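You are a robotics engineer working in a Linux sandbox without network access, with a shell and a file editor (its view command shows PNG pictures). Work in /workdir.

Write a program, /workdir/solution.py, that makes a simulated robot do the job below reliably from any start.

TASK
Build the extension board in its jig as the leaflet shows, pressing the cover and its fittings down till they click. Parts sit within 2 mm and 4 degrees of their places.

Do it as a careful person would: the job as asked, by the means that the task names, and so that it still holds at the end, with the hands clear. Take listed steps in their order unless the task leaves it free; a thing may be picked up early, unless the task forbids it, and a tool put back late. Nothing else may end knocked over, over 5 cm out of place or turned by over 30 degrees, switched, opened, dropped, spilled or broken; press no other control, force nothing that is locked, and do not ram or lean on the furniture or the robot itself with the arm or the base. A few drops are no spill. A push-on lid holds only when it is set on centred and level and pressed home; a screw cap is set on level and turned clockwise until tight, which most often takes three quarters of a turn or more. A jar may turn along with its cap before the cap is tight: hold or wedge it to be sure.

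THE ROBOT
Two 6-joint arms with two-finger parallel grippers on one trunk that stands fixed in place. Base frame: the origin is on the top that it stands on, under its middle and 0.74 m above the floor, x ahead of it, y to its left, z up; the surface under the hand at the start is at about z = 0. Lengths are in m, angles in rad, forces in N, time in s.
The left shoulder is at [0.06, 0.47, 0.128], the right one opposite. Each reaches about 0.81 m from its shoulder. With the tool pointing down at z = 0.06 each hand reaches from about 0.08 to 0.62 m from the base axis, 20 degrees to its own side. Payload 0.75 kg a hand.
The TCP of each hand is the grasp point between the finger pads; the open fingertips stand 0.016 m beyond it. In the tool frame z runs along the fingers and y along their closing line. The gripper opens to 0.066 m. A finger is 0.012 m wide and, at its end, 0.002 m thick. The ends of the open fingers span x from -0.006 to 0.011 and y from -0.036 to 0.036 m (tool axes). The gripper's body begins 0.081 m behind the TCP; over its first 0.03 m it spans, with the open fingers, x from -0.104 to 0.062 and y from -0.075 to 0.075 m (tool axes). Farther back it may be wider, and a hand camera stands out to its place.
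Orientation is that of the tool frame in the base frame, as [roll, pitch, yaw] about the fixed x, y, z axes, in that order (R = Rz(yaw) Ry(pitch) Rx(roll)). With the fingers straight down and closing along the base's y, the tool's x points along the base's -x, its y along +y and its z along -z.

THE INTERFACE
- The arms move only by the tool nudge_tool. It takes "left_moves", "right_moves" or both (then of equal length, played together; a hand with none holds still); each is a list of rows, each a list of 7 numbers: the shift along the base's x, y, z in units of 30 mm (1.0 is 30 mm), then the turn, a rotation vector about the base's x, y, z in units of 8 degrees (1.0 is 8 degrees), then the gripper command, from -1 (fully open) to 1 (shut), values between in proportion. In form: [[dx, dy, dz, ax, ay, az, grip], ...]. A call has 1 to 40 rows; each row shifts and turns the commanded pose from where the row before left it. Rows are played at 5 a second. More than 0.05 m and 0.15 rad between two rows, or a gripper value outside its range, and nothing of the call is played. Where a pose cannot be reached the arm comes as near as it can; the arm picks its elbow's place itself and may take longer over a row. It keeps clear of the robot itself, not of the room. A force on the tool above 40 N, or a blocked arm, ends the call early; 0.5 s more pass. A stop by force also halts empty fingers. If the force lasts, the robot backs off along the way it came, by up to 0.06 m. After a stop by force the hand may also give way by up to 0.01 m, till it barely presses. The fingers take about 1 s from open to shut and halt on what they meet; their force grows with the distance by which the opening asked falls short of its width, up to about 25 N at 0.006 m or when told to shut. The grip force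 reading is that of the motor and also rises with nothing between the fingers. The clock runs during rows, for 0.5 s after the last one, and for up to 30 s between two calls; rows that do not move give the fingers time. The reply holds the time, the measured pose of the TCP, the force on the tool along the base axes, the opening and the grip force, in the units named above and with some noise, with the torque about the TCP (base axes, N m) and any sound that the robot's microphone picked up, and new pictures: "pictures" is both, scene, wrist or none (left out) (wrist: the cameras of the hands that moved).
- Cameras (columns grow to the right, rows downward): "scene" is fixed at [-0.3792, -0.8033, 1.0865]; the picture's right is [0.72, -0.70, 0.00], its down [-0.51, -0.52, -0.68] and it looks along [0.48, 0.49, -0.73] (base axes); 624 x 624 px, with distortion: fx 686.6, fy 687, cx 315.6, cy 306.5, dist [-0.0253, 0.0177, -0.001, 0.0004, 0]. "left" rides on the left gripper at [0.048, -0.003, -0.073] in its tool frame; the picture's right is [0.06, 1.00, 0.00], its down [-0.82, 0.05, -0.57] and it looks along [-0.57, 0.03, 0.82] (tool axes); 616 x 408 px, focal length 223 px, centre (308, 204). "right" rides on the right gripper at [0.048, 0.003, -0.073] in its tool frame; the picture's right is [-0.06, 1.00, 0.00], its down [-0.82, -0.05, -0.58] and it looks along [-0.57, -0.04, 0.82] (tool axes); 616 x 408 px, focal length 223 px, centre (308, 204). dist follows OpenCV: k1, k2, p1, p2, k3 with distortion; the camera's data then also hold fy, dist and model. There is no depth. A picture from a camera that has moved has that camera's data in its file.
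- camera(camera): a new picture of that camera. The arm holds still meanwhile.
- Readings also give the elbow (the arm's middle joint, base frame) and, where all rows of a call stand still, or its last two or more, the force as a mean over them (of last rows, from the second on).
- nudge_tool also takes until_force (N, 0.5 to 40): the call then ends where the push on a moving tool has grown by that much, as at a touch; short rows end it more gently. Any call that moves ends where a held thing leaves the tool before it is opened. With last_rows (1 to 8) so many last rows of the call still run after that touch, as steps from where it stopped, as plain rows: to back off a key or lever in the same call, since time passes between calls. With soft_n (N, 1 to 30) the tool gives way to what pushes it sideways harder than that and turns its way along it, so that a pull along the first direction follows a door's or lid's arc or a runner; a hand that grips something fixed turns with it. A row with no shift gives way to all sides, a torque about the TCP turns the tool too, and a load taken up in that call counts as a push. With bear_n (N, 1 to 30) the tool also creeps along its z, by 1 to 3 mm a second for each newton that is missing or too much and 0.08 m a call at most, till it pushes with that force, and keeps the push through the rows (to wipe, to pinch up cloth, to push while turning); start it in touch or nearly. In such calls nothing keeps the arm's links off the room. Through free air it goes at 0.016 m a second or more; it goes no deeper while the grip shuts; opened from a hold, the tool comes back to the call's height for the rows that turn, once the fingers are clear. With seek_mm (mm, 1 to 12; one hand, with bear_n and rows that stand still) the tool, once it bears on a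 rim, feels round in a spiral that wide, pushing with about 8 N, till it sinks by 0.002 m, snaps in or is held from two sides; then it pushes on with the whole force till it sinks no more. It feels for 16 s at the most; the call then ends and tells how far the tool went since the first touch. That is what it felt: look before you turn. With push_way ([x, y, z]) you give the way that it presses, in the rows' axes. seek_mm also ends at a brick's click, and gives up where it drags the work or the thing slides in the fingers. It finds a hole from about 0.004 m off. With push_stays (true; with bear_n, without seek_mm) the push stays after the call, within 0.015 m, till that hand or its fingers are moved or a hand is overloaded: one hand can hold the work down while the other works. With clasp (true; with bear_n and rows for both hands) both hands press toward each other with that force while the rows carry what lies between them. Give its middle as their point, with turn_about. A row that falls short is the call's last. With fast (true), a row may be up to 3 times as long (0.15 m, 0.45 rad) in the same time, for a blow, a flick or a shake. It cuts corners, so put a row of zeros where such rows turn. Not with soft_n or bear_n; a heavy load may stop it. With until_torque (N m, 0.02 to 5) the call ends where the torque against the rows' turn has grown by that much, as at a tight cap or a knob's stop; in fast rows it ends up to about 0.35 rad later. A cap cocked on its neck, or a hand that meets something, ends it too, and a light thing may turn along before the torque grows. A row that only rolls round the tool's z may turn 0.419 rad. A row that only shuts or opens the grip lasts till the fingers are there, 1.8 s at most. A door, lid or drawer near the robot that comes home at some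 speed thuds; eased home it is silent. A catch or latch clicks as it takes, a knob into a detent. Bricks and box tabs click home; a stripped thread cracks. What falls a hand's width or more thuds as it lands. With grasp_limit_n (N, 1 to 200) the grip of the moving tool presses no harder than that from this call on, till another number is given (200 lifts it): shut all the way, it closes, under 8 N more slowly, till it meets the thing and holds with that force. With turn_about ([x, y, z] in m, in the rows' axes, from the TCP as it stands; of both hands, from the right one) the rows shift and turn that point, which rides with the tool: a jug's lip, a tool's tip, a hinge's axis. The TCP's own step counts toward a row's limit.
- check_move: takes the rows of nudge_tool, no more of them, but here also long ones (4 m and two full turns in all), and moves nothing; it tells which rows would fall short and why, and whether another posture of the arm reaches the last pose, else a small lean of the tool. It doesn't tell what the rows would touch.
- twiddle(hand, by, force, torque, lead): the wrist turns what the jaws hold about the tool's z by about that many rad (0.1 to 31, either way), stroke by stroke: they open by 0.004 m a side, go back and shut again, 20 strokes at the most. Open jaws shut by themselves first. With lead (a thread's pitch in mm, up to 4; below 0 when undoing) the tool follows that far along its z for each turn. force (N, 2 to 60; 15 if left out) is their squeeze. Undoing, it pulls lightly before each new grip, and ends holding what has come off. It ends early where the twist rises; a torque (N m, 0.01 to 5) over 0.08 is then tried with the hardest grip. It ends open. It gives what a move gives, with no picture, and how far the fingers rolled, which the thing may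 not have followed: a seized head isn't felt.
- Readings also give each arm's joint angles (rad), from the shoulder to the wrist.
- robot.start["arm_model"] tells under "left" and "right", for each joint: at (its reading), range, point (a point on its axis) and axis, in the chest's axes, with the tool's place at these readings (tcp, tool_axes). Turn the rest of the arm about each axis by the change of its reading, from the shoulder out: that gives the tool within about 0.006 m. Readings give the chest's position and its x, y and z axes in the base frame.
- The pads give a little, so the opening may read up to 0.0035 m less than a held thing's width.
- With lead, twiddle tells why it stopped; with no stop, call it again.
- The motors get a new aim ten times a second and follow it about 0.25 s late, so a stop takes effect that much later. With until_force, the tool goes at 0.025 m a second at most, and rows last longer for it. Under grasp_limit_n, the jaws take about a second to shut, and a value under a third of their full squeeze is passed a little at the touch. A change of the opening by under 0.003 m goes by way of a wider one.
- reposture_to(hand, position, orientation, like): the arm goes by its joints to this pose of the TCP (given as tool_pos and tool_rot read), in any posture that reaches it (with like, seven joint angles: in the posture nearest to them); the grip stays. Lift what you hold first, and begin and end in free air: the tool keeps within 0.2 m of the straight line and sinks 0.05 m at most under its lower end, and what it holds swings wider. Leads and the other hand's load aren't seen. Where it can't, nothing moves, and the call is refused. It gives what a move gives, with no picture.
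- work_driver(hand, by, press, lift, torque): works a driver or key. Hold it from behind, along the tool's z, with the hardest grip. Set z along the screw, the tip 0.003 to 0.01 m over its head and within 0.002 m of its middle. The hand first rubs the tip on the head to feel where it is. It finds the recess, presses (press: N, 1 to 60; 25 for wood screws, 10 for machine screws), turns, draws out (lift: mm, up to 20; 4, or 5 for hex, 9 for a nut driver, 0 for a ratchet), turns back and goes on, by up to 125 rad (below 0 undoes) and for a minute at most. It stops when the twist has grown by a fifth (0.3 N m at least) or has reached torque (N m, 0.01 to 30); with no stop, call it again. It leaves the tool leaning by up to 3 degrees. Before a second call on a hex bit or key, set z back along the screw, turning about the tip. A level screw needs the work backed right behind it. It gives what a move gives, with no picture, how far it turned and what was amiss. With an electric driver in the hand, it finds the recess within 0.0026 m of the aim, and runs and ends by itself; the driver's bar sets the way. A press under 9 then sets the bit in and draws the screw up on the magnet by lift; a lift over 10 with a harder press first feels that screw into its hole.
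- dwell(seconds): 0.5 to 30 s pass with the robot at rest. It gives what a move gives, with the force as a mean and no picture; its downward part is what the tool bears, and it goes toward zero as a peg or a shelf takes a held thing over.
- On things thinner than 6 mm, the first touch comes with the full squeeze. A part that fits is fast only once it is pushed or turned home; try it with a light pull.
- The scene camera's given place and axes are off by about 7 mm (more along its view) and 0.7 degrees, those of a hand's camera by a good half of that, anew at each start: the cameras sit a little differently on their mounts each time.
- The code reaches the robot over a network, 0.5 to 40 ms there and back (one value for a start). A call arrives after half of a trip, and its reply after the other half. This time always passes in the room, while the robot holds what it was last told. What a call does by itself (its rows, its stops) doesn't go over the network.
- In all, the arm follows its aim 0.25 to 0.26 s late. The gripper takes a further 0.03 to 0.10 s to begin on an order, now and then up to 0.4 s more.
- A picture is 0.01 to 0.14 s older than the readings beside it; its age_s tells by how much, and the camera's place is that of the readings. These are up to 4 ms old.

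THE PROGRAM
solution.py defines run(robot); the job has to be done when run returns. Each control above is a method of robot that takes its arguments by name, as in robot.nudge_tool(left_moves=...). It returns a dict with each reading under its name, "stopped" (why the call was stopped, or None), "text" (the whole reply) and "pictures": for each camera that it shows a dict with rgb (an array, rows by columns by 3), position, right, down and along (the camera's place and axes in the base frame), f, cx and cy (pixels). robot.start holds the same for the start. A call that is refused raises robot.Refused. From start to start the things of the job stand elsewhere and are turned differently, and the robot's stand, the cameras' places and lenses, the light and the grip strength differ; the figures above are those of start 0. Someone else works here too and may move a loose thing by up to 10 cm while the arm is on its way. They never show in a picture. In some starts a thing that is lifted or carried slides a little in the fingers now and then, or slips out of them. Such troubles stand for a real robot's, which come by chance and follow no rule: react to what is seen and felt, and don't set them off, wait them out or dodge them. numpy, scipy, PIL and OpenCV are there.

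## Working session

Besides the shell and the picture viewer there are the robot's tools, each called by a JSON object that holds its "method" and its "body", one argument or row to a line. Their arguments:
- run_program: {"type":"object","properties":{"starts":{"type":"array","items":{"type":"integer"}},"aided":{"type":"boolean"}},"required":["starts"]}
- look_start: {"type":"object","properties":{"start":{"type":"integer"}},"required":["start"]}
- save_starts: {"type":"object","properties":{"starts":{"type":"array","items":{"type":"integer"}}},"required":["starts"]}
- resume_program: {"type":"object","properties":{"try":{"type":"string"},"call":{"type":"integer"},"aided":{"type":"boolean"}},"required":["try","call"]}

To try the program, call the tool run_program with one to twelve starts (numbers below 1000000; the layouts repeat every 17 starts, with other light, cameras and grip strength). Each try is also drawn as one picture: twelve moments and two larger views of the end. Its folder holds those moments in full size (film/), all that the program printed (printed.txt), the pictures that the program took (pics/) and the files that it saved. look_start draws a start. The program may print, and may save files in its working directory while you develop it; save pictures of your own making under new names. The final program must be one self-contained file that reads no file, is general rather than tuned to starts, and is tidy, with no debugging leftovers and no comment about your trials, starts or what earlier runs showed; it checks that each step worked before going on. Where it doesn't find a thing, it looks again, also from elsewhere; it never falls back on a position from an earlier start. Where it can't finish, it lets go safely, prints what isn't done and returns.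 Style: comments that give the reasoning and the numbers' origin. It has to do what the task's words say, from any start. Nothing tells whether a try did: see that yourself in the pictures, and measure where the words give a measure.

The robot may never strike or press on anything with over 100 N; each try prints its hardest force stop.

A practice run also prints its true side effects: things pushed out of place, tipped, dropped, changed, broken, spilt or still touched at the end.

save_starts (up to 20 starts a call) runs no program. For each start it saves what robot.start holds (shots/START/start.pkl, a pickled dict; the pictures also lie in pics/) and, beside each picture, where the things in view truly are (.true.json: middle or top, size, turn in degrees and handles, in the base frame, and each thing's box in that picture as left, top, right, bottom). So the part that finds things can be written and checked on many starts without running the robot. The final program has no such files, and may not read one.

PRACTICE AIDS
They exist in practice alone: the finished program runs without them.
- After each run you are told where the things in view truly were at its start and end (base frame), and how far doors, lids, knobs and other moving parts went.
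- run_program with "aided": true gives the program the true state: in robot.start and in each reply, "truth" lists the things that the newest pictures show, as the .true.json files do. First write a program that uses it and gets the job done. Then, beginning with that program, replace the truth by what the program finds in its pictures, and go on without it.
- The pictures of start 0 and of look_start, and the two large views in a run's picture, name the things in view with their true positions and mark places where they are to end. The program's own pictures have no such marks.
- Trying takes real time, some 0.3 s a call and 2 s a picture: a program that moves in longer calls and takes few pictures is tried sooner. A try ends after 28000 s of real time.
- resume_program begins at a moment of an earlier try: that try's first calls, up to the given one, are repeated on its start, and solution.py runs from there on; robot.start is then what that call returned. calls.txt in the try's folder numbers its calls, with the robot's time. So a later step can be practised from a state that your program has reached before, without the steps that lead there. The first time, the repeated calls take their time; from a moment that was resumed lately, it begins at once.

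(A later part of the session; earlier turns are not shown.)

```bash
cd /workdir && cat src/d_vision* src/e_kin* src/f_arm*
```

```text
from c_models import *
#<
# ---------------------------------------------------------------------------------------------
# Fitting meshes to a picture. Across every visible edge of a mesh, the colour profile that the
# meshes predict is slid over the picture's; the pose that explains most matches is then sought.
# ---------------------------------------------------------------------------------------------

STEP = 0.5   # px between the points of a profile
HALF = 7     # points on each side of an edge that a predicted profile has


def slopes(profiles):
    """Colour slopes along profiles. Shadows change only brightness, so its slope counts less."""
    slope = np.diff(profiles, axis=1)
    hue = ndimage.gaussian_filter1d(profiles[:, 1:] + profiles[:, :-1], 2 / STEP, 1, mode="nearest") + 4
    hue /= np.linalg.norm(hue, axis=2, keepdims=True)
    brightening = (slope * hue).sum(2, keepdims=True)
    return slope - brightening * hue + 0.5 * brightening / np.sqrt(3)


class View:
    """One picture of a hand camera. `camera` is its best known pose in the base frame."""

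    def __init__(self, picture, camera):
        self.rgb = np.asarray(picture["rgb"], np.float32)[..., :3]
        # Exposure and colour cast differ between pictures; the green table serves as a grey card.
        sample = self.rgb[::4, ::4].reshape(-1, 3)
        green = sample[(sample[:, 1] > 1.1 * sample[:, ::2].max(1)) & (sample[:, 1] > 45)]
        if len(green) > 150:
            self.rgb = self.rgb * (TABLE / np.median(green, axis=0)).astype(np.float32)
        self.f = picture["f"]
        self.centre = np.array([picture["cx"], picture["cy"]]) - 0.5  # pixel middles are whole
        self.size = np.array(self.rgb.shape[1::-1])
        self.camera = camera
        self.hidden = np.zeros(self.rgb.shape[:2], bool)

    def project(self, points):
        return points[..., :2] / np.maximum(points[..., 2:], 1e-3) * self.f + self.centre

    def rays(self, uv):
        uv = np.asarray(uv, float)
        return np.concatenate([(uv - self.centre) / self.f, np.ones(uv.shape[:-1] + (1,))], -1)

    def ground(self, uv, z):
        """Where the rays through these pixels meet the level plane at height z."""
        rays = self.rays(uv) @ self.camera[:3, :3].T
        reach = (z - self.camera[2, 3]) / np.minimum(rays[..., 2:], -1e-3)
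        return self.camera[:3, 3] + rays * reach

    def shows(self, uv, margin=1):
        inside = ((uv >= margin) & (uv <= self.size - 1 - margin)).all(-1)
        pixel = np.clip(np.round(uv), 0, self.size - 1).astype(int)
        return inside & ~self.hidden[pixel[..., 1], pixel[..., 0]]

    def sample(self, uv):
        uv = uv.astype(np.float32)
        return cv2.remap(np.asarray(self.rgb, np.float32), uv[..., 0], uv[..., 1], cv2.INTER_CUBIC,
                         borderMode=cv2.BORDER_REPLICATE)

    def cast(self, scene, uv):
        """Colour, depth and index of what `scene` (mesh, pose in camera) shows at these pixels."""
        order = np.argsort(uv[:, 0])
        u, v = uv[order].T
        rays = self.rays(uv[order])
        colour = np.tile(np.array(TABLE, float), (len(u), 1))
        depth, owner = np.full(len(u), np.inf), np.full(len(u), -1)
        for index, (mesh, T) in enumerate(scene):
            corners = carry(T, mesh.corners)
            normals = mesh.normals @ T[:3, :3].T
            offsets = (normals * carry(T, mesh.anchors)).sum(1)
            pixels = self.project(corners)
            low = np.minimum.reduceat(pixels, mesh.starts)
            high = np.maximum.reduceat(pixels, mesh.starts)
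            first, last = np.searchsorted(u, low[:, 0]), np.searchsorted(u, high[:, 0])
            wanted = ((offsets < 0) & (last > first) & (high[:, 1] > v.min()) & (low[:, 1] < v.max())
                      & (np.maximum.reduceat(corners[:, 2], mesh.starts) > 1))
            if not wanted.any():
                continue
            walls = np.cross(corners, carry(T, mesh.successors))
            # The light comes from above: upright faces show about half as bright as level ones.
            shade = 0.5 + 0.5 * np.clip(normals @ self.camera[2, :3], -0.3, 1)
            for f in np.flatnonzero(wanted):
                rows = v[first[f]:last[f]]
                hit = first[f] + np.flatnonzero((rows >= low[f, 1]) & (rows <= high[f, 1]))
                for k, span in enumerate(mesh.spans[f]):
                    if len(hit):
                        hit = hit[((rays[hit] @ walls[span].T).max(1) <= 0) == (k == 0)]
                if len(hit):
                    along = offsets[f] / (rays[hit] @ normals[f])
                    nearer = along < depth[hit]
                    hit = hit[nearer]
                    depth[hit], owner[hit] = along[nearer], index
                    colour[hit] = mesh.colours[f] * shade[f]
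        back = np.argsort(order)
        return colour[back], depth[back], owner[back]

    def edge_points(self, mesh, T, spacing):
        """Points on the outline and creases of a mesh, with the edge's normal in the picture."""
        eye = inv(T)[:3, 3]
        facing = ((eye - mesh.anchors) * mesh.normals).sum(1) > 0
        seen = facing[mesh.sides].sum(1)
        edges = mesh.edges[(seen == 1) | ((seen == 2) & mesh.sharp)]
        a, b = mesh.corners[edges], mesh.successors[edges]
        # Steps of at most 0.5 mm are thinned to the wanted spacing, which is in pixels.
        counts = np.ceil(np.linalg.norm(b - a, axis=1) / 0.5).astype(int)
        which = np.repeat(np.arange(len(edges)), counts)
        share = (np.arange(len(which)) - (np.cumsum(counts) - counts)[which] + 0.5) / counts[which]
        points = a[which] + (b - a)[which] * share[:, None]
        in_camera = carry(T, points)
        uv = self.project(in_camera)
        tangent = self.project(carry(T, points + ((b - a) / counts[:, None])[which])) - uv
        length = np.linalg.norm(tangent, axis=1) * ((in_camera[:, 2] > 15) & self.shows(uv, 3))
        keep = np.flatnonzero(np.diff(np.floor(np.cumsum(length) / spacing), prepend=0))
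        normal = tangent[keep, ::-1] * [-1, 1] / length[keep, None]
        return points[keep], uv[keep], normal, edges[which[keep]], share[keep]


class Edges:
    """The visible edge points of one body, each with its match score at every offset."""

    def __init__(self, view, body, T, others, reach, spacing, most=450):
        self.view = view
        scene = [(mesh, T @ place) for mesh, place in body] + others
        found = [view.edge_points(mesh, T @ place, spacing) for mesh, place in body]
        X = np.vstack([carry(place, f[0]) for (_, place), f in zip(body, found)])
        uv, normal, self.edge, self.share = (np.concatenate([f[k] for f in found]) for k in (1, 2, 3, 4))
        self.piece = np.repeat(np.arange(len(body)), [len(f[0]) for f in found])
        keep = np.arange(len(X))
        if len(X):
            beside = uv[:, None] + normal[:, None] * np.array([-0.1, 0.1])[:, None]
            colour, depth, _ = view.cast(scene, beside.reshape(-1, 2))
            keep = np.flatnonzero((depth.reshape(-1, 2).max(1) > carry(T, X)[:, 2] - 0.3)
                                  & (np.abs(colour[::2] - colour[1::2]).max(1) > 14)
                                  & view.shows(uv + 2.5 * normal) & view.shows(uv - 2.5 * normal))
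        if len(keep) > most:
            keep = keep[np.linspace(0, len(keep) - 1, most).astype(int)]
        self.X, self.uv, self.normal = X[keep], uv[keep], normal[keep]
        self.edge, self.share, self.piece = self.edge[keep], self.share[keep], self.piece[keep]
        self.count = len(keep)
        if self.count:
            self._match(scene, int(reach / STEP))

    def _match(self, scene, reach):
        view, uv, normal = self.view, self.uv[:, None], self.normal[:, None]

        def line(half):
            return uv + normal * ((np.arange(-half, half) + 0.5) * STEP)[:, None]

        predicted = view.cast(scene, line(HALF).reshape(-1, 2))[0].reshape(self.count, -1, 3)
        window = np.hanning(2 * HALF + 1)[1:-1, None] ** 0.5
        predicted = slopes(ndimage.gaussian_filter1d(predicted, 1.0 / STEP, 1, mode="nearest"))
        predicted *= window
        expected = np.linalg.norm(predicted, axis=(1, 2)) + 1e-6
        points, tangent = line(HALF + reach), normal[..., ::-1] * [-1, 1]
        actual = slopes(sum(view.sample(points + k * tangent) for k in (-0.8, 0, 0.8)) / 3)
        actual *= view.shows(points)[:, 1:, None]
        slides = np.lib.stride_tricks.sliding_window_view(actual, 2 * HALF - 1, axis=1)
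        match = np.einsum("nsct,ntc->ns", slides, predicted * window / expected[:, None, None])
        energy = np.einsum("nsct,nsct,t->ns", slides, slides, window[:, 0] ** 2)
        # Correlation, damped where the picture's edge is far weaker than predicted or than noise.
        floor = (0.15 * expected[:, None]) ** 2 + 2.0 ** 2
        self.score = np.maximum(match / np.sqrt(energy + floor), 0) ** 2
        left, mid, right = match[:, :-2], match[:, 1:-1], match[:, 2:]
        peak = (mid > left) & (mid >= right)
        shift = 0.5 * (left - right) / np.minimum(left - 2 * mid + right, -1e-6)
        self.reach = reach
        self.peak_at = (np.arange(1 - reach, reach) + np.where(peak, shift, 0)) * STEP
        self.peak_score = np.where(peak, self.score[:, 1:-1], 0)

    def offsets(self, T):
        """How far the points have moved across their edges at pose T, and its derivative."""
        points = carry(T, self.X)
        moved = ((self.view.project(points) - self.uv) * self.normal).sum(1)
        pull = np.c_[self.normal, -(self.normal * points[:, :2]).sum(1) / points[:, 2]]
        pull = (pull * self.view.f / points[:, 2:]) @ T[:3, :3]
        return moved, np.c_[pull, np.cross(self.X, pull)]

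    def nearest(self, moved, width):
        """For each point the best peak within about `width` px: its distance and its weight."""
        miss = self.peak_at - moved[:, None]
        weight = self.peak_score ** 2 * np.exp(-0.5 * (miss / width) ** 2)
        best = weight.argmax(1), np.arange(self.count)
        return miss[best[::-1]], weight[best[::-1]]


class Fit:
    """A body's pose in the camera, what the picture says about it, and how well it matches."""

    def __init__(self, T):
        self.T, self.quality, self.count, self.surprise = T, 0.0, 0, 0.0
        self.information, self.gradient = np.zeros((6, 6)), np.zeros(6)


def settle(edges, T, expected, stiffness, widths):
    """Robust Gauss-Newton steps from T, held to the expected pose by its uncertainty."""
    fit = Fit(T)
    for width in widths:
        moved, J = edges.offsets(fit.T)
        miss, weight = edges.nearest(moved, width)
        # Neighbouring points share their errors, so many of them count as only a few dozen.
        weight = weight / 0.25 ** 2 / (1 + weight.sum() / 40)
        fit.information, gradient = J.T @ (J * weight[:, None]), J.T @ (weight * miss)
        step = np.linalg.solve(fit.information + stiffness,
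                               gradient - stiffness @ to_twist(inv(expected) @ fit.T))
        fit.T, fit.gradient = fit.T @ from_twist(step), gradient - fit.information @ step
    fit.quality = np.sqrt(edges.nearest(edges.offsets(fit.T)[0], 0.6)[1]).mean()
    fit.count, fit.edges = edges.count, edges
    off = to_twist(inv(expected) @ fit.T)
    fit.surprise = off @ stiffness @ off
    return fit


def fit_body(view, body, expected, doubt, others=(), spacing=2.5, rounds=2):
    """Fits `body` (meshes with their places) near the `expected` pose in the camera's frame.

    `doubt` is the covariance of that pose as a twist in the body's frame, and `others` are meshes
    with poses in the camera's frame that hide the body or show behind it.
    """
    others, stiffness, fit = list(others), np.linalg.inv(doubt), Fit(expected)
    root = np.linalg.cholesky(doubt)
    middle = np.mean([carry(place, (m.low + m.high) / 2) for m, place in body], 0)
    blur = np.sqrt(np.linalg.eigvalsh(doubt[:3, :3])[-1]) * view.f / np.linalg.norm(carry(expected, middle))
    edges = Edges(view, body, expected, others, np.clip(3 * blur + 3, 5, 30), spacing, 250)
    if edges.count < 8:
        return fit
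    # Many poses are tried on the score curves at once, in ever smaller clouds round the best.
    J = edges.offsets(expected)[1] @ root
    random, best = np.random.default_rng(0), np.zeros((1, 6))
    scale = max(np.sqrt((J ** 2).sum(1).mean()), 0.5)
    for size in (1.3, 0.5, 0.2, 0.08):
        if size < 1 and size * scale < 0.4:
            break
        tried = np.vstack([best, best[np.arange(900) % len(best)] + size * random.normal(size=(900, 6))])
        slack = int(np.clip(0.5 * size * scale / STEP, 1, 7))
        curves = ndimage.gaussian_filter1d(ndimage.maximum_filter1d(edges.score, slack, 1), slack / 2, 1)
        at = np.round(tried @ J.T / STEP).astype(int) + edges.reach
        curves = np.pad(curves, ((0, 0), (1, 1)))
        merit = curves[np.arange(edges.count), np.clip(at + 1, 0, 2 * edges.reach + 2)].mean(1)
        best = tried[np.argsort(0.003 * (tried ** 2).sum(1) - merit)[:12]]
    fit = max((settle(edges, expected @ from_twist(root @ guess), expected, stiffness, (2, 1.5, 1, 0.7))
               for guess in best[:3]), key=lambda f: f.quality - 0.003 * f.surprise)
    for _ in range(rounds):
        edges = Edges(view, body, fit.T, others, 4, spacing)
        if edges.count < 8:
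            return Fit(expected)
        fit = settle(edges, fit.T, expected, stiffness, (1.5, 1, 0.7, 0.5, 0.5))
    return fit
from d_vision import *
#<
# ---------------------------------------------------------------------------------------------
# Kinematics, with the lengths and ranges of robot.start["arm_model"]. Joint angles count from the
# upright arm, about the axes below, so that both arms share one model.
# ---------------------------------------------------------------------------------------------

X, Y, Z = np.eye(3)
UPPER_ARM, FOREARM, HAND = np.array([59.5, 0, 300]), 300, 199.7
CHAIN = ((Z, 0 * Z), (Y, UPPER_ARM), (Y, FOREARM * Z), (Z, 0 * Z), (Y, 0 * Z), (Z, HAND * Z))
# The true ranges less a margin for the sag. The wrist is kept bent, clear of its singular posture.
LOWEST = np.array([-2.9, -1.7, 0.4, -1.5, 0.15, -2.98])
HIGHEST = np.array([2.9, 1.15, 3.03, 1.5, 2.14, 2.98])
DOWN = np.diag([-1.0, 1, -1])  # fingers straight down, closing along y


def forward(shoulder, q, screws=None):
    """The tool's pose. A list given as `screws` receives each joint's twist in the base frame."""
    place, turn = shoulder, np.eye(3)
    for (axis, link), angle in zip(CHAIN, q):
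        if screws is not None:
            screws.append(np.r_[np.cross(place, turn @ axis), turn @ axis])
        turn = turn @ rot(axis * angle)
        place = place + turn @ link
    return pose(place, turn)


def inverse(shoulder, T):
    """The joint angles for a tool pose, elbow up. Out of reach, the elbow comes out straight."""
    x, y, height = T[:3, 3] - HAND * T[:3, 2] - shoulder
    upper, offset = np.linalg.norm(UPPER_ARM), np.arctan2(UPPER_ARM[0], UPPER_ARM[2])
    cosine = (x * x + y * y + height ** 2 - upper ** 2 - FOREARM ** 2) / (2 * upper * FOREARM)
    bend, waist = np.arccos(np.clip(cosine, -1, 1)), np.arctan2(y, x)
    lean = (np.arctan2(np.hypot(x, y), height)
            - np.arctan2(FOREARM * np.sin(bend), upper + FOREARM * np.cos(bend)))
    M = rot(-Y * (lean + bend)) @ rot(-Z * waist) @ T[:3, :3]
    return np.array([waist, lean - offset, bend + offset, np.arctan2(M[1, 2], M[0, 2]),
                     np.arccos(np.clip(M[2, 2], -1, 1)), np.arctan2(M[2, 1], -M[2, 0])])
from e_kinematics import *
#<
# ---------------------------------------------------------------------------------------------
# One arm. Its joints are springs with friction, so each is aimed beyond its goal by its sag and by
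# what friction holds back. Rows only shift the robot's aim, so `aim` is an estimate of it, which
# every miss corrects.
# ---------------------------------------------------------------------------------------------

DESCENT = np.array([1, 1, 1, 0, -1, 1])                 # the way each joint turns in a fine approach
STIFFNESS = np.array([43, 265, 227, 78, 37, 10]) * 1e3  # N mm per rad
WIDEST = 66                                             # mm between the open fingers


class Setback(Exception):
    """A step did not go as planned; the job recovers and tries that step again."""


def sag(q):
    """How far the weight of upper arm, forearm and hand turns the joints from their aim."""
    upper, fore, hand = np.sin(np.cumsum(q[[1, 2, 4]]) + [0.2, 0, 0])
    return np.array([0, 17 * upper + 9 * fore + 4 * hand, 12 * fore, 0, 5 * hand, 0]) / 1000


def aim_for(q, ways):
    """The aim that brings the joints to q, turning these ways. Friction grows with the load."""
    friction = np.array([4, 3, 5, 2, 1.5, 6]) / 1000 + np.abs(sag(q)) * [0, 0.45, 0.25, 0, 0, 0]
    return q - sag(q) + ways * friction


def finger_body(gap):
    return [(mesh, pose(Y * side * gap / 2)) for side, mesh in FINGERS.items()]


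def carriage_corners(gap, side):
    """The bracket that joins a finger to the gripper's rail, in the tool's frame."""
    outline = ((17, -38), (25.5, -47), (29, -56), (22, -66), (-24, -66), (-19, -38))
    return np.array([[x, side * (gap / 2 + y), z] for x, z in outline for y in (4.5, 35)])


class Arm:
    def __init__(self, robot, hand):
        self.robot, self.hand = robot, hand
        self.side = 1 if hand == "left" else -1
        self.shoulder = np.array([60.0, 470 * self.side, 128])
        self.offsets = np.zeros(6)  # the true angles less the read ones
        self.ways = np.zeros(6)     # the way in which each joint has turned last
        self.adrift = False         # whether the robot has changed its aim by itself
        self.opening, self.heard = WIDEST, ""
        self.held, self.width = None, 0  # (thing, its pose in the tool), and the gap that it leaves
        self.read(robot.start)
        self.aim = self.q - sag(self.q)
        picture = robot.start["pictures"][hand]
        axes = Rotation.from_matrix(np.transpose([picture[name] for name in ("right", "down", "along")]))
        self.mount = inv(self.tool) @ pose(1000 * np.array(picture["position"]), axes.as_matrix())

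    def read(self, reply):
        turn = Rotation.from_euler("xyz", reply[self.hand + "_tool_rot"]).as_matrix()
        # The joint angles are read in coarse steps; the tool's pose gives them more finely.
        self.q = inverse(self.shoulder, pose(1000 * np.array(reply[self.hand + "_tool_pos"]), turn))
        self.gap = 1000 * reply[self.hand + "_finger_gap"]
        self.reply = reply

    def tool_at(self, q, screws=None):
        return forward(self.shoulder, q + self.offsets, screws)

    @property
    def tool(self):
        return self.tool_at(self.q)

    def carry_along(self):
        if self.held:
            thing, in_tool = self.held
            thing.T = self.tool @ in_tool

    def joints(self, T):
        """The readings at which the tool truly has this pose, with the wrist's roll wrapped."""
        return wrap(inverse(self.shoulder, T) - self.offsets)

    def spare(self, T):
        """The least angle by which a joint could still turn at this pose; negative out of reach."""
        q = self.joints(T)
        return min((q - LOWEST).min(), (HIGHEST - q).min())

    def within_reach(self, T, reach=592):
        """The pose, drawn level toward the shoulder if the wrist would be farther than `reach`."""
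        wrist = T[:3, 3] - HAND * T[:3, 2] - self.shoulder
        share = np.sqrt(max(reach ** 2 - wrist[2] ** 2, 1)) / np.hypot(*wrist[:2])
        return pose(wrist * [1, 1, 0] * min(share - 1, 0)) @ T

    def holds(self):
        """Whether the thing that was taken is still between the fingers."""
        return self.held is not None and abs(self.gap - self.width) < 4

    def nudge(self, rows, picture=False, **options):
        """Plays rows of [shift, turn] in the robot's units and tells why they were stopped, if so."""
        grip = float(np.clip(1 - 2 * self.opening / WIDEST, -1, 1))
        self.read(self.robot.nudge_tool(**{self.hand + "_moves": [[*row, grip] for row in rows]},
                                        pictures="wrist" if picture else "none", **options))
        self.carry_along()
        self.heard += " " + (self.reply.get("heard") or "")
        return self.reply["stopped"]

    def play(self, aims, rest=0, picture=False):
        """Plays one row for each aim and `rest` still ones."""
        rows, before = [], forward(self.shoulder, self.aim)
        for aim in list(aims) + [aims[-1] if len(aims) else self.aim] * rest:
            self.aim, after = aim, forward(self.shoulder, aim)
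            shift, turn = (after - before)[:3, 3], rotvec(after[:3, :3] @ before[:3, :3].T)
            count = 1 + int(max(np.linalg.norm(shift) / 48, np.linalg.norm(turn) / 0.145))  # a row's limits
            rows += [np.r_[shift / 30 / count, turn / (8 * DEG) / count].tolist()] * count
            before = after
        for first in range(0, len(rows), 40):
            why = self.nudge(rows[first:first + 40], picture and first + 40 >= len(rows))
            if why:
                # The robot now aims at where it was stopped, and the arm settles round that.
                self.nudge([[0] * 6] * 4)
                self.aim, self.ways, self.adrift = self.q - sag(self.q), np.zeros(6), True
                raise Setback(f"the {self.hand} arm was {why}")
            if self.held and not self.holds():
                self.adrift = True
                raise Setback(f"the {self.hand} hand has lost its load")

    def learn(self, wanted, share):
        """Friction explains a miss of 0.02 rad at most; more than that is a touch."""
        self.aim = self.aim - share * np.clip(wrap(wanted - self.q), -0.02, 0.02)

    def follow(self, path, picture=False):
        """Moves through free air along joint angles, a row for each. It ends 2 mm or so off."""
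        aims = []
        for before, q in zip([self.q, *path], path):
            self.ways = np.where(np.abs(q - before) > 0.002, np.sign(q - before), self.ways)
            aims.append(aim_for(q, self.ways))
        self.play(aims, 1 + picture, picture)
        if self.adrift or np.abs(wrap(path[-1] - self.q)).max() > 0.08:
            trace('EV adrift', 1000 * wrap(path[-1] - self.q))  #dev
            self.aim, self.adrift = aim_for(self.q, self.ways), False
        else:
            self.learn(path[-1], 0.3)

    def line(self, goal, step):
        """Joint angles along the straight way to a pose, `step` mm or 4 degrees apart."""
        start = self.tool
        shift, turn = (goal - start)[:3, 3], rotvec(goal[:3, :3] @ start[:3, :3].T)
        count = int(max(np.linalg.norm(shift) / step, np.linalg.norm(turn) / (4 * DEG))) + 1
        path = [self.joints(pose(start[:3, 3] + share * shift, rot(share * turn) @ start[:3, :3]))
                for share in np.arange(1, count + 1) / count]
        return np.unwrap([self.q] + path, axis=0)[1:]

    def move(self, goal, step=10, picture=False):
        self.follow(self.line(goal, step), picture)

    def home_in(self, goal, tolerance, point=FINGERTIP):
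        """Brings `point` of the tool to within `tolerance` mm of the upright line through its place.

        Small corrections are lost in the friction, but a whole approach repeats to 1 mm or better.
        So the aim backs off upward and sideways till every joint has turned round, and comes again.
        """
        q, self.ways = self.joints(goal), DESCENT
        end = forward(self.shoulder, aim_for(q, DESCENT))
        back = 20 * Z + 0.016 * np.cross(end[:3, 3] - self.shoulder, Z)
        for tries in range(9):
            self.play([inverse(self.shoulder, self.within_reach(pose(share * back) @ end, 603))
                       for share in (1, 1, 0.65, 0.38, 0.18, 0.06, 0)], 1)
            self.learn(q, max(0.7 - 0.15 * tries, 0.4))  # later misses are mostly scatter
            miss = carry(goal, point) - carry(self.tool, point)
            turn = np.linalg.norm(rotvec(goal[:3, :3] @ self.tool[:3, :3].T) * [0.5, 0.5, 1])
            trace('home', miss, turn / DEG)  #dev
            if max(np.hypot(*miss[:2]), abs(miss[2]) - 2, turn / (0.7 * DEG)) < tolerance + 0.07 * tries:
                break

    def lower(self, depth):
        """Goes straight down by `depth` mm and tells how many are left if something stops it.

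        The aim leads by 6 mm at most, which presses with about 5 N.
        """
        top, start, asked, went = self.tool[2, 3], forward(self.shoulder, self.aim), 0, 0
        while depth - went > 0.4 and asked - went < 4.5:
            step = min(depth - went + 0.2, 6 - (asked - went))
            sunk = asked + np.linspace(0, step, int(step / 1.5) + 2)[1:]
            self.play([inverse(self.shoulder, pose(-Z * s) @ start) for s in sunk], 1)
            asked, went = asked + step, top - self.tool[2, 3]
        return depth - went

    def seek(self):
        """Has the robot feel round for the hole under the held part and push the part down it."""
        why = self.nudge([[0] * 6] * 2, bear_n=5, seek_mm=4, push_way=[0, 0, -1])
        trace('EV seek', why and why[24:60], self.reply.get(f'the {self.hand} tool went since the first touch'))  #dev
        self.aim, self.ways, self.adrift = self.q, np.zeros(6), True

    def pushed(self, aim, force):
        """An aim changed so that the joints' springs add a force straight down at the fingertips."""
        screws = []
        tip = carry(self.tool_at(self.q, screws), FINGERTIP)
        return aim + np.array(screws) @ np.r_[-Z, np.cross(tip, -Z)] * force / STIFFNESS

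    def grip(self, opening, picture=False):
        """The fingers take a second for their whole way and may start late; a row lasts 0.2 s."""
        rows = 2 + int(5 * abs(opening - self.opening) / WIDEST)
        self.opening = opening
        self.play([], rows, picture)

    def view(self, fingers=False):
        """A picture from here, less what the gripper hides (but for `fingers`, its blades)."""
        if self.hand not in (self.reply.get("pictures") or ()):
            self.play([], 1, picture=True)
        view = View(self.reply["pictures"][self.hand], self.tool @ self.mount)
        view.arm, view.q = self, self.q
        mask = np.zeros(view.hidden.shape, np.uint8)
        hulls = [carriage_corners(self.gap, side) for side in FINGERS]
        if not fingers:
            hulls += [carry(place, mesh.corners) for mesh, place in finger_body(self.gap)]
        for corners in hulls:
            uv = np.clip(view.project(carry(inv(self.mount), corners)), -3000, 3000)
            cv2.fillConvexPoly(mask, cv2.convexHull(uv.round().astype(np.int32)), 1)
        view.hidden = cv2.dilate(mask, np.ones((5, 5), np.uint8)) > 0
        return view
```

```bash
cd /workdir && cat build.py ed.py ev.sh dev.py; cat src/g_cal* src/h_room*
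```

```text
import glob,sys
out=[]
for i,f in enumerate(sorted(glob.glob('/workdir/src/[a-z]_*.py'))):
    s=open(f).read(); out.append((s.split('#<\n',1)[1] if i else s).strip('\n'))
s='\n\n\n'.join(out)+'\n'
if len(sys.argv)>1 and sys.argv[1]=='dev': s="import sys; sys.path.insert(0,'/workdir')\n"+s
else: s=''.join(l for l in s.splitlines(True) if not l.rstrip().endswith('#dev'))
compile(s,'solution.py','exec'); open('/workdir/solution.py','w').write(s); print(len(s.splitlines()),'lines')
def sub(f,a,b,n=1):
    f='/workdir/src/'+f; s=open(f).read(); assert s.count(a)>=1,(f,a); open(f,'w').write(s.replace(a,b,n))
def between(f,a,b,new):
    f='/workdir/src/'+f; s=open(f).read(); i=s.index(a); j=s.index(b,i) if b else len(s); open(f,'w').write(s[:i]+new+s[j:])
#!/bin/bash
# ev.sh RUNPREFIX : events of each start
for d in /workdir/runs/$1*; do echo "## $(basename $d) $(grep -c '==' $d/trace.txt) steps, last: $(grep '==' $d/trace.txt | tail -1) $(tail -1 $d/trace.txt) $(cat $d/printed.txt | head -2 | cut -c1-150)"; grep -E "^[0-9]+ (EV|lost)|Error|^  File" $d/trace.txt | grep -v "${3:-zzzz}" | cut -c1-150 | head -${2:-14}; done
"""Development helpers: logging proxy."""
import pickle, time, copy, numpy as np
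class Logged:
    def __init__(s,robot):
        s._r=robot; s.Refused=robot.Refused; s.start=robot.start; s.log=[('start',{},s._slim(robot.start),None)]; s.note=None
    def _slim(s,r):
        r=dict(r)
        if r.get('pictures'):
            import cv2
            r['pictures']={c:{**{a:b for a,b in p.items() if a!='rgb'},'png':cv2.imencode('.png',np.ascontiguousarray(p['rgb']))[1]} for c,p in r['pictures'].items()}
        return r
    def __getattr__(s,n):
        def f(**k):
            try: r=getattr(s._r,n)(**k)
            except s.Refused as e:
                s.log.append((n,k,{'refused':str(e)},None)); raise
            s.log.append((n,copy.deepcopy(k),s._slim(r),copy.deepcopy(s.note() if callable(s.note) else s.note))); return r
        return f
    def save(s): pickle.dump(s.log,open('log.pkl','wb'))
def load(run):
    import cv2
    L=pickle.load(open(f'/workdir/runs/{run}/log.pkl','rb'))
    class P(dict):
        def __missing__(s,k):
            if k=='rgb': return cv2.imdecode(s['png'],1)
            raise KeyError(k)
    for n,k,r,_ in L:
        if r.get('pictures'): r['pictures']={c:P(p) for c,p in r['pictures'].items()}
    return L
TRACE=[None,None]
def fmt(a):
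    if isinstance(a,(float,np.floating)): return '%.2f'%a
    if isinstance(a,np.ndarray): return '['+' '.join('%.1f'%x for x in a.ravel())+']'
    if isinstance(a,(tuple,list)): return '('+' '.join(fmt(x) for x in a)+')'
    return str(a)
def trace(*a):
    if TRACE[0]: print(len(TRACE[1].log)-1,*[fmt(x) for x in a],file=TRACE[0],flush=True)
def tw(T):
    from scipy.spatial.transform import Rotation
    return np.r_[T[:3,3],Rotation.from_matrix(T[:3,:3]).as_rotvec(degrees=True)]
def devrun(robot,Job):
    import traceback
    robot=Logged(robot); TRACE[:]=open('trace.txt','w'),robot; t0=time.process_time()
    try:
        s=Job(robot); s.kind='survey'
        robot.note=lambda:(s.kind,s.phase,[(x.kind.name,x.T.copy(),x.seat) for x in s.room.things],[(a.offsets,a.mount,a.held and a.held[1]) for a in s.arms])
        s.run()
    except BaseException: trace('EV crash',traceback.format_exc()); print('crash')
    finally: trace('end',time.process_time()-t0); robot.save()
NAMES={'shell':'white lower shell','red strip':'red contact strip','green strip':'green contact strip','black strip':'black contact strip','cover':'blue cover','socket':'socket insert','switch':'switch module'}
def truth_of(thing,reply):
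    """truth minus belief of a thing: centre (base axes), yaw, true tilt"""
    k=thing.kind; c=thing.T[:3,:3]@((k.mesh.low+k.mesh.high)/2)+thing.T[:3,3]
    ts=[t for t in reply.get('truth') or () if t['name']==NAMES.get(k.name,k.name)]
    if not ts: return None
    t=min(ts,key=lambda t:np.linalg.norm(1000*np.array(t['centre'])-c)); T=thing.T
    per=360/k.turns; y=(t['yaw']-np.degrees(np.arctan2(T[1,0]-T[0,1],T[0,0]+T[1,1]))+per/2)%per-per/2
    return np.r_[1000*np.array(t['centre'])-c,y*(k.turns<3),t['tilt'],np.degrees(np.arccos(min(T[2,2],1)))]
from f_arm import *
#<
# ---------------------------------------------------------------------------------------------
# Calibration. The hands lie degrees from where they are read, as if each joint had an offset. The
# offsets, the cameras' mounts and the jig's place are solved for together, from every sighting of
# the fingers, of the jig and of large things that lie level on the table.
# ---------------------------------------------------------------------------------------------

OFFSET_DOUBT = np.array([25, 12, 12, 60, 15, 35]) / 1000  # rad; adds up to the stated 2 to 6 degrees
MOUNT_DOUBT = np.r_[2.5, 2.5, 4.5, np.full(3, 0.3 * DEG)]  # the stated error of a hand camera
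JITTER = spread(0.35, 0.15)                                # of a camera; what offsets cannot explain


class Calibration:
    def __init__(self, arms):
        self.arms, self.mounts, self.sightings = arms, [arm.mount for arm in arms], []
        self.prior = np.r_[np.tile(np.r_[OFFSET_DOUBT, MOUNT_DOUBT], 2), 1e3, 1e3, 10] ** -2.0
        self.state, self.covariance = np.zeros(27), np.diag(1 / self.prior)

    @property
    def jig(self):
        x, y, yaw = self.state[24:]
        return flat(x, y, 0, yaw)

    def sensitivity(self, arm, q, seen, landmark):
        """The pose of a body `seen` by a camera, and the slope of its misfit with the state."""
        screws, J, first = [], np.zeros((6, 27)), 12 * self.arms.index(arm)
        J[:, first + 6:first + 12] = adjoint(inv(seen))
        if landmark == "fingers":
            return arm.mount @ seen, J
        T = arm.tool_at(q, screws) @ arm.mount @ seen
        J[:, first:first + 6] = adjoint(inv(T)) @ np.transpose(screws)
        if landmark == "jig":
            J[:2, 24:26], J[5, 26] = -self.jig[:2, :2].T, -1
        return T, J

    def doubt(self, view, seen, landmark=None):
        """How unsure the calibration leaves a body's pose in the camera, as a twist of the body."""
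        J, A = self.sensitivity(view.arm, view.q, seen, landmark)[1], adjoint(inv(seen))
        return J @ self.covariance @ J.T + A @ JITTER @ A.T

    def add(self, view, fit, landmark):
        """Takes in a fit of the "fingers", of the "jig", or of a thing on the "table"."""
        # The fit leans on its expected pose; that is taken out again, so that nothing counts twice.
        noise = np.linalg.inv(fit.information + np.linalg.inv(spread(30, 20)))
        A = adjoint(inv(fit.T))
        seen = fit.T @ from_twist(noise @ fit.gradient)
        noise += A @ JITTER @ A.T
        if landmark == "table":
            noise += spread((1e3, 1e3, 0.3), (0.2, 0.2, 1e3))
        self.sightings.append((view.arm, view.q, seen, landmark, np.linalg.inv(noise)))
        for fresh in (True, False):
            self.improve(fresh)
        view.camera = view.arm.tool_at(view.q) @ view.arm.mount

    def improve(self, fresh):
        """A Gauss-Newton step. Outliers count less; a `fresh` sighting is given its chance first."""
        normal, pull = np.diag(self.prior), self.prior * self.state * (np.arange(27) < 24)
        for sighting in self.sightings:
            arm, q, seen, landmark, weight = sighting
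            T, J = self.sensitivity(arm, q, seen, landmark)
            nominal = {"fingers": np.eye(4), "jig": self.jig, "table": flat(*T[:2, 3], 0, yaw_of(T))}
            miss = to_twist(inv(nominal[landmark]) @ T)
            if not (fresh and sighting is self.sightings[-1]):
                weight = weight / (1 + miss @ weight @ miss / 12)
            normal, pull = normal + J.T @ weight @ J, pull + J.T @ weight @ miss
        self.covariance = np.linalg.inv(normal)
        self.state -= self.covariance @ pull
        for arm, mount, values in zip(self.arms, self.mounts, self.state[:24].reshape(2, 12)):
            arm.offsets, arm.mount = values[:6].copy(), mount @ from_twist(values[6:])
from g_calibration import *
#<
# ---------------------------------------------------------------------------------------------
# The room as boxes, the hand as points, and the choice of grasps and ways that keep them apart.
# ---------------------------------------------------------------------------------------------

NEAR = 20       # mm beyond which an obstacle is of no concern
CRUISE = 40     # least height of a travelling hand: over any loose part, wherever it was put
LET_GO = 6      # mm by which the fingers open to leave a part in its place
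# What stands of the robot on the table, as (x, y, radius, height): the mast, and for each arm its
# base plate and column.
FIXTURES = ((0, 0, 58, 110), (-25, 0, 57, 600),
            (40, 470, 108, 24), (60, 470, 72, 180), (40, -470, 108, 24), (60, -470, 72, 180))


class Thing:
    """One object with its best known pose."""

    def __init__(self, rest, T):
        self.kind, self.rest, self.T = rest.kind, rest, T
        self.sighting = None     # the best one: (arm, joint angles, pose in the camera)
        self.distance = np.inf   # from which that was taken
        self.merit = 0           # how well it has matched at best
        self.confirmed = None, 0  # the last picture that it was fitted to, and how well it matched
        self.lead = 0            # by how much its present turn has matched better than any other
        self.askew = False       # whether it may lie tilted
        self.seat = None         # its pose in the board's frame, once it is built in


def box_points(low, high, spacing):
    """Points on the edges and faces of a box."""
    axes = [np.linspace(a, b, int((b - a) / spacing) + 2) for a, b in zip(low, high)]
    points = np.stack(np.meshgrid(*axes), -1).reshape(-1, 3)
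    return points[((points == low) | (points == high)).any(1)]


# The gripper's rail, its two camera brackets and the wrist, within the stated outline.
GRIPPER = np.vstack([box_points(low, high, 22) for low, high in (
    ((-28, -76, -111), (28, 76, -66)), ((-104, -26, -125), (64, 26, -72)), ((-45, -45, -230), (45, 45, -125)))])


@functools.lru_cache(64)
def hand_points(gap):
    points = [GRIPPER]
    for side, (mesh, place) in zip(FINGERS, finger_body(gap)):
        root, tip = carry(place, mesh.faces[0][0][::-1]), carry(place, mesh.faces[-1][0])
        for share in (0, 0.07, 0.14, 0.22, 0.31, 0.42, 0.55, 0.75, 1):
            ring = tip + share * (root - tip)
            points += [ring, (ring + np.roll(ring, 1, 0)) / 2]
        points.append(carriage_corners(gap, side))
    return np.vstack(points)


def load_points(kind):
    return box_points(kind.mesh.low, kind.mesh.high, 14)


def overlap(a, b):
    """Whether two parts are taken to lie deep in each other."""
    def share(inner, outer):
        mesh, points = outer.kind.mesh, carry(inv(outer.T) @ inner.T @ inv(inner.rest.T), inner.rest.probes - 3 * Z)
        return ((points > mesh.low - 3) & (points < mesh.high + 1)).all(1).mean()

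    stacked = a.kind is not b.kind and (a.kind in (SHELL, COVER) or b.kind in (SHELL, COVER))
    return bool(a.kind.grips and b.kind.grips) and not stacked and max(share(a, b), share(b, a)) > 0.4


class Room:
    def __init__(self):
        self.things, self.random = [], np.random.default_rng(0)

    @staticmethod
    def holds(points, margin=0):
        """Whether these points lie on the stretch of table that the arms serve."""
        return (np.abs(points[:, 0] - 320) < 350 + margin) & (np.abs(points[:, 1]) < 740 + margin)

    def loose(self, kind):
        return [thing for thing in self.things if thing.kind is kind and thing.seat is None]

    def built(self):
        return [thing for thing in self.things if thing.seat is not None]

    def height(self, points, kind):
        """The height at which a part's foot would rest at these points."""
        height = np.zeros(len(points))
        for thing in self.things if kind.grips else ():
            if thing.kind in (STAND, BLOCK, JIG) or thing.kind in (SHELL, COVER) and thing.seat is not None:
                low, high = thing.kind.mesh.blocks[0]
                local = carry(inv(thing.T), points[:, :3])[:, :2]
                over = ((local > low[:2]) & (local < high[:2])).all(1)
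                sunk = (SLOT if thing.kind is STAND and kind in STRIPS.values()
                        else kind.depth if thing.kind is BLOCK and kind.turns == ROUND else 0)
                height[over] = np.maximum(height[over], thing.T[2, 3] + high[2] - sunk)
        return height

    def obstacles(self, skip=()):
        """Boxes, some with rounded upright edges: (pose of the middle, half size, rounding)."""
        boxes = [(flat(x, y), (0, 0, height), radius) for x, y, radius, height in FIXTURES]
        for thing in self.things:
            if thing.kind is LEAFLET:  # its leaning face and its prop, 8 mm thicker than they are
                face = thing.T @ pose(turn=rot(-X * LEAFLET_LEAN))
                boxes += [(face @ pose((0, 5, 153)), (218, 13, 161), 0),
                          (thing.T @ pose((0, 140, 0)), (218, 61, 150), 0)]
            elif thing not in skip:
                boxes += [(thing.T @ pose((low + high) / 2), (high - low) / 2, 0)
                          for low, high in thing.kind.mesh.blocks]
        return Obstacles(boxes)

    def free_spots(self, thing, rest):
        """Poses on bare table near a thing, with 25 mm round it for the fingers."""
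        corners = carry(rest.T, thing.kind.mesh.corners)
        half = np.r_[corners.max(0)[:2] + 15, 0]
        ground, obstacles = box_points(5 * Z - half, 5 * Z + half, 12), self.obstacles([thing])
        places = [(x, y) for x in range(120, 500, 30) for y in range(-570, 571, 30)]
        spots = []
        for x, y in sorted(places, key=lambda place: np.linalg.norm(thing.T[:2, 3] - place)):
            yaw = self.random.uniform(0, np.pi)
            for turn in (yaw, yaw + QUARTER):
                if (obstacles.gaps(carry(flat(x, y, 0, turn), ground))[1:] > 10).all():
                    spots += [flat(x, y, 0, turn + half_turn) @ rest.T for half_turn in (0, np.pi)]
            if len(spots) >= (80 if rest.upright else 8):
                break
        return spots


class Obstacles:
    def __init__(self, boxes):
        poses, self.halves, self.roundings = (np.array(column, float) for column in zip(*boxes))
        self.turns, self.middles = poses[:, :3, :3], poses[:, :3, 3]
        self.extents = np.einsum("bij,bj->bi", np.abs(self.turns), self.halves) + NEAR + self.roundings[:, None]

    def gaps(self, points):
        """The points' least distance from the table and from each box near them."""
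        gaps, low, high = [points[:, 2].min()], points.min(0), points.max(0)
        for b in np.flatnonzero(((self.middles - self.extents < high) & (self.middles + self.extents > low)).all(1)):
            near = points[(np.abs(points - self.middles[b]) < self.extents[b]).all(1)]
            if len(near):
                out = np.abs((near - self.middles[b]) @ self.turns[b]) - self.halves[b]
                side = (np.hypot(*np.maximum(out[:, :2], 0).T) + np.minimum(out[:, :2].max(1), 0)
                        - self.roundings[b])
                out = np.c_[side, out[:, 2]]
                gaps.append((np.hypot(*np.maximum(out, 0).T) + np.minimum(out.max(1), 0)).min())
        return np.array(gaps)

    def crowding(self, points):
        """A cost that is slight for gaps over 4 mm and grows steeply as they close."""
        return np.exp(np.minimum((2 - self.gaps(points)) / 1.2, 12)).sum()


def raised(T, height):
    return pose(Z * height) @ T


def joint_path(arm, corners):
    """Joint angles through these postures, in rows of at most 25 mm and 0.11 rad."""
    path = []
    for a, b in zip(corners, corners[1:]):
        poses = [arm.tool_at(a + share * (b - a)) for share in np.linspace(0, 1, 5)]
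        steps = np.array([to_twist(inv(p) @ q) for p, q in zip(poses, poses[1:])])
        count = int(4 * max(np.linalg.norm(steps[:, :3], axis=1).max() / 25,
                            np.linalg.norm(steps[:, 3:], axis=1).max() / 0.11) + 0.99)
        path += [a + (b - a) * k / count for k in range(1, count + 1)]
    return path or corners[-1:]


def plan_way(arm, goal, obstacles, points):
    """The shortest of many ways to a pose that keeps `points` of the tool 15 mm off everything."""
    random = np.random.default_rng(0)

    def clearance(path):
        cloud = np.vstack([carry(arm.tool_at(q), points) for q in path])
        return min(obstacles.gaps(cloud).min(), cloud[:, 2].min() - CRUISE + 15)

    def above(T, q, height):
        higher = arm.joints(arm.within_reach(raised(T, height))) if height > 0 else q
        return q + wrap(higher - q)

    # From close quarters the way leads straight up first; into them, straight down.
    ends = (arm.tool, arm.q), (goal, arm.joints(goal))
    clear = [max((above(T, q, height) for height in range(0, 90, 10)), key=lambda q: min(clearance([q]), 12))
             for T, q in ends]
    wanted, heights = min(15, clearance(clear) - 2), [arm.tool_at(q)[2, 3] for q in clear]
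    ways = [clear]
    for level in min(heights) + np.arange(0, 200, 12):
        up, down = (above(T, q, max(level, height) - T[2, 3]) for (T, q), height in zip(ends, heights))
        ways.append([up, down])
        for _ in range(12):
            # Detours, with the wrist's roll done early, late or at a spot where a long part has room.
            waist = (up[0] + down[0]) / 2 + random.uniform(-1, 1) * (abs(up[0] - down[0]) / 2 + 0.3)
            place = arm.shoulder * [1, 1, 0] + rot(Z * waist) @ [random.uniform(190, 520), 0, level]
            via = arm.joints(arm.within_reach(pose(place, DOWN)))
            rolls = [np.r_[via[:5], up[5] + share * (down[5] - up[5])]
                     for share in np.sort(np.clip(random.uniform(-0.7, 1.7, 2), 0, 1))]
            ways.append([up, *rolls, down])

    def length(corners):
        places = [arm.tool_at(q)[:3, 3] for q in (clear[0], *corners, clear[1])]
        return np.linalg.norm(np.diff(places, axis=0) * [1, 1, 2], axis=1).sum()

    best = (-np.inf, None)
    for corners in sorted(ways, key=length):
        room = clearance(joint_path(arm, [clear[0], *corners, clear[1]]))
        best = max(best, (room, corners), key=lambda entry: entry[0])
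        if best[0] >= wanted:
            break
    if best[0] < min(wanted, 3):
        raise Setback(f"the {arm.hand} arm has no clear way")
    return joint_path(arm, [arm.q, *best[1], ends[1][1]])


class Grasp:
    """One way to hold a part: `tool` is the tool's pose in the part's frame."""

    def __init__(self, tips, turn, width, lean, cost):
        self.width, self.cost = width, cost
        self.tool = pose(tips, rot(Z * turn) @ rot(Y * lean) @ DOWN) @ pose(-FINGERTIP)


@functools.cache
def grasps_of(kind, upright):
    """An upright part is held as it will be built in; a fallen one anyhow, by its upper part."""
    if upright:
        slides = np.array([0, -0.5, 0.5, -1, 1]) * kind.slide if kind.slide else [0]
        # The corner of a leaning fingertip, 5 mm from its middle, hangs lower.
        return [Grasp(kind.grip_at + [slide, 0, 5 * abs(np.sin(lean))], turn + flip, width, lean, (slide / 35) ** 2)
                for turn, width in kind.grips for flip in (0, np.pi)
                for lean in np.arange(-36, 37, 6) * DEG for slide in slides]
    grips = [(QUARTER, 16)] if kind in STRIPS.values() else kind.grips  # a strip's tab, by its ends
    return [Grasp(kind.grip_at + 4 * Z - rot(Z * (turn + flip)) @ rot(Y * lean) @ Z * depth,
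                  turn + flip, width, lean, cost)
            for turn, width in grips for flip in (0, np.pi) for lean in np.arange(-180, 180, 5) * DEG
            for depth, cost in ((3, 0), (1, 1.5), (-1, 5))]


def strain(arm, T):
    """A cost for leaning and for working near a joint's end, here and 30 mm higher."""
    lean = np.pi - tilt_of(T)
    if lean > 56 * DEG:  # the gripper's body would meet the table
        return np.inf
    spare = min(arm.spare(T), arm.spare(raised(T, 30)))
    return np.inf if spare < 0.03 else 0.06 / spare + (lean / (17 * DEG)) ** 2


Transfer = collections.namedtuple("Transfer", "cost arm grasp opening target")


def plan_transfer(arms, thing, targets, obstacles, kept=None):
    """The best way to bring a thing to one of `targets`. The grasp of the `kept` one is preferred."""
    options = []
    for arm, grasp in itertools.product(arms, grasps_of(thing.kind, thing.rest.upright)):
        cost = grasp.cost + strain(arm, thing.T @ grasp.tool) - (bool(kept) and kept[1:3] == (arm, grasp))
        if cost < np.inf:
            options += [(cost + strain(arm, T @ grasp.tool), arm, grasp, T) for T in targets]

    @functools.cache
    def taking(grasp):
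        """The fingers like 6 mm a side for coming down, and make do with 3.5."""
        openings = [(penalty, min(grasp.width + extra, WIDEST)) for extra, penalty in ((12, 0), (7, 0.7))]
        return min((penalty + obstacles.crowding(carry(thing.T @ grasp.tool, hand_points(opening))), opening)
                   for penalty, opening in openings)

    best = Transfer(np.inf, None, None, None, None)
    for cost, arm, grasp, T in sorted(options, key=lambda option: option[0]):
        if cost >= best.cost:
            break
        cost += taking(grasp)[0]
        if cost < best.cost:
            leaving = raised(T, 2.5 * thing.kind.clicks) @ grasp.tool
            cost += obstacles.crowding(carry(leaving, hand_points(grasp.width + LET_GO)))
        if cost < best.cost:
            best = Transfer(cost, arm, grasp, taking(grasp)[1], T)
    return best
```

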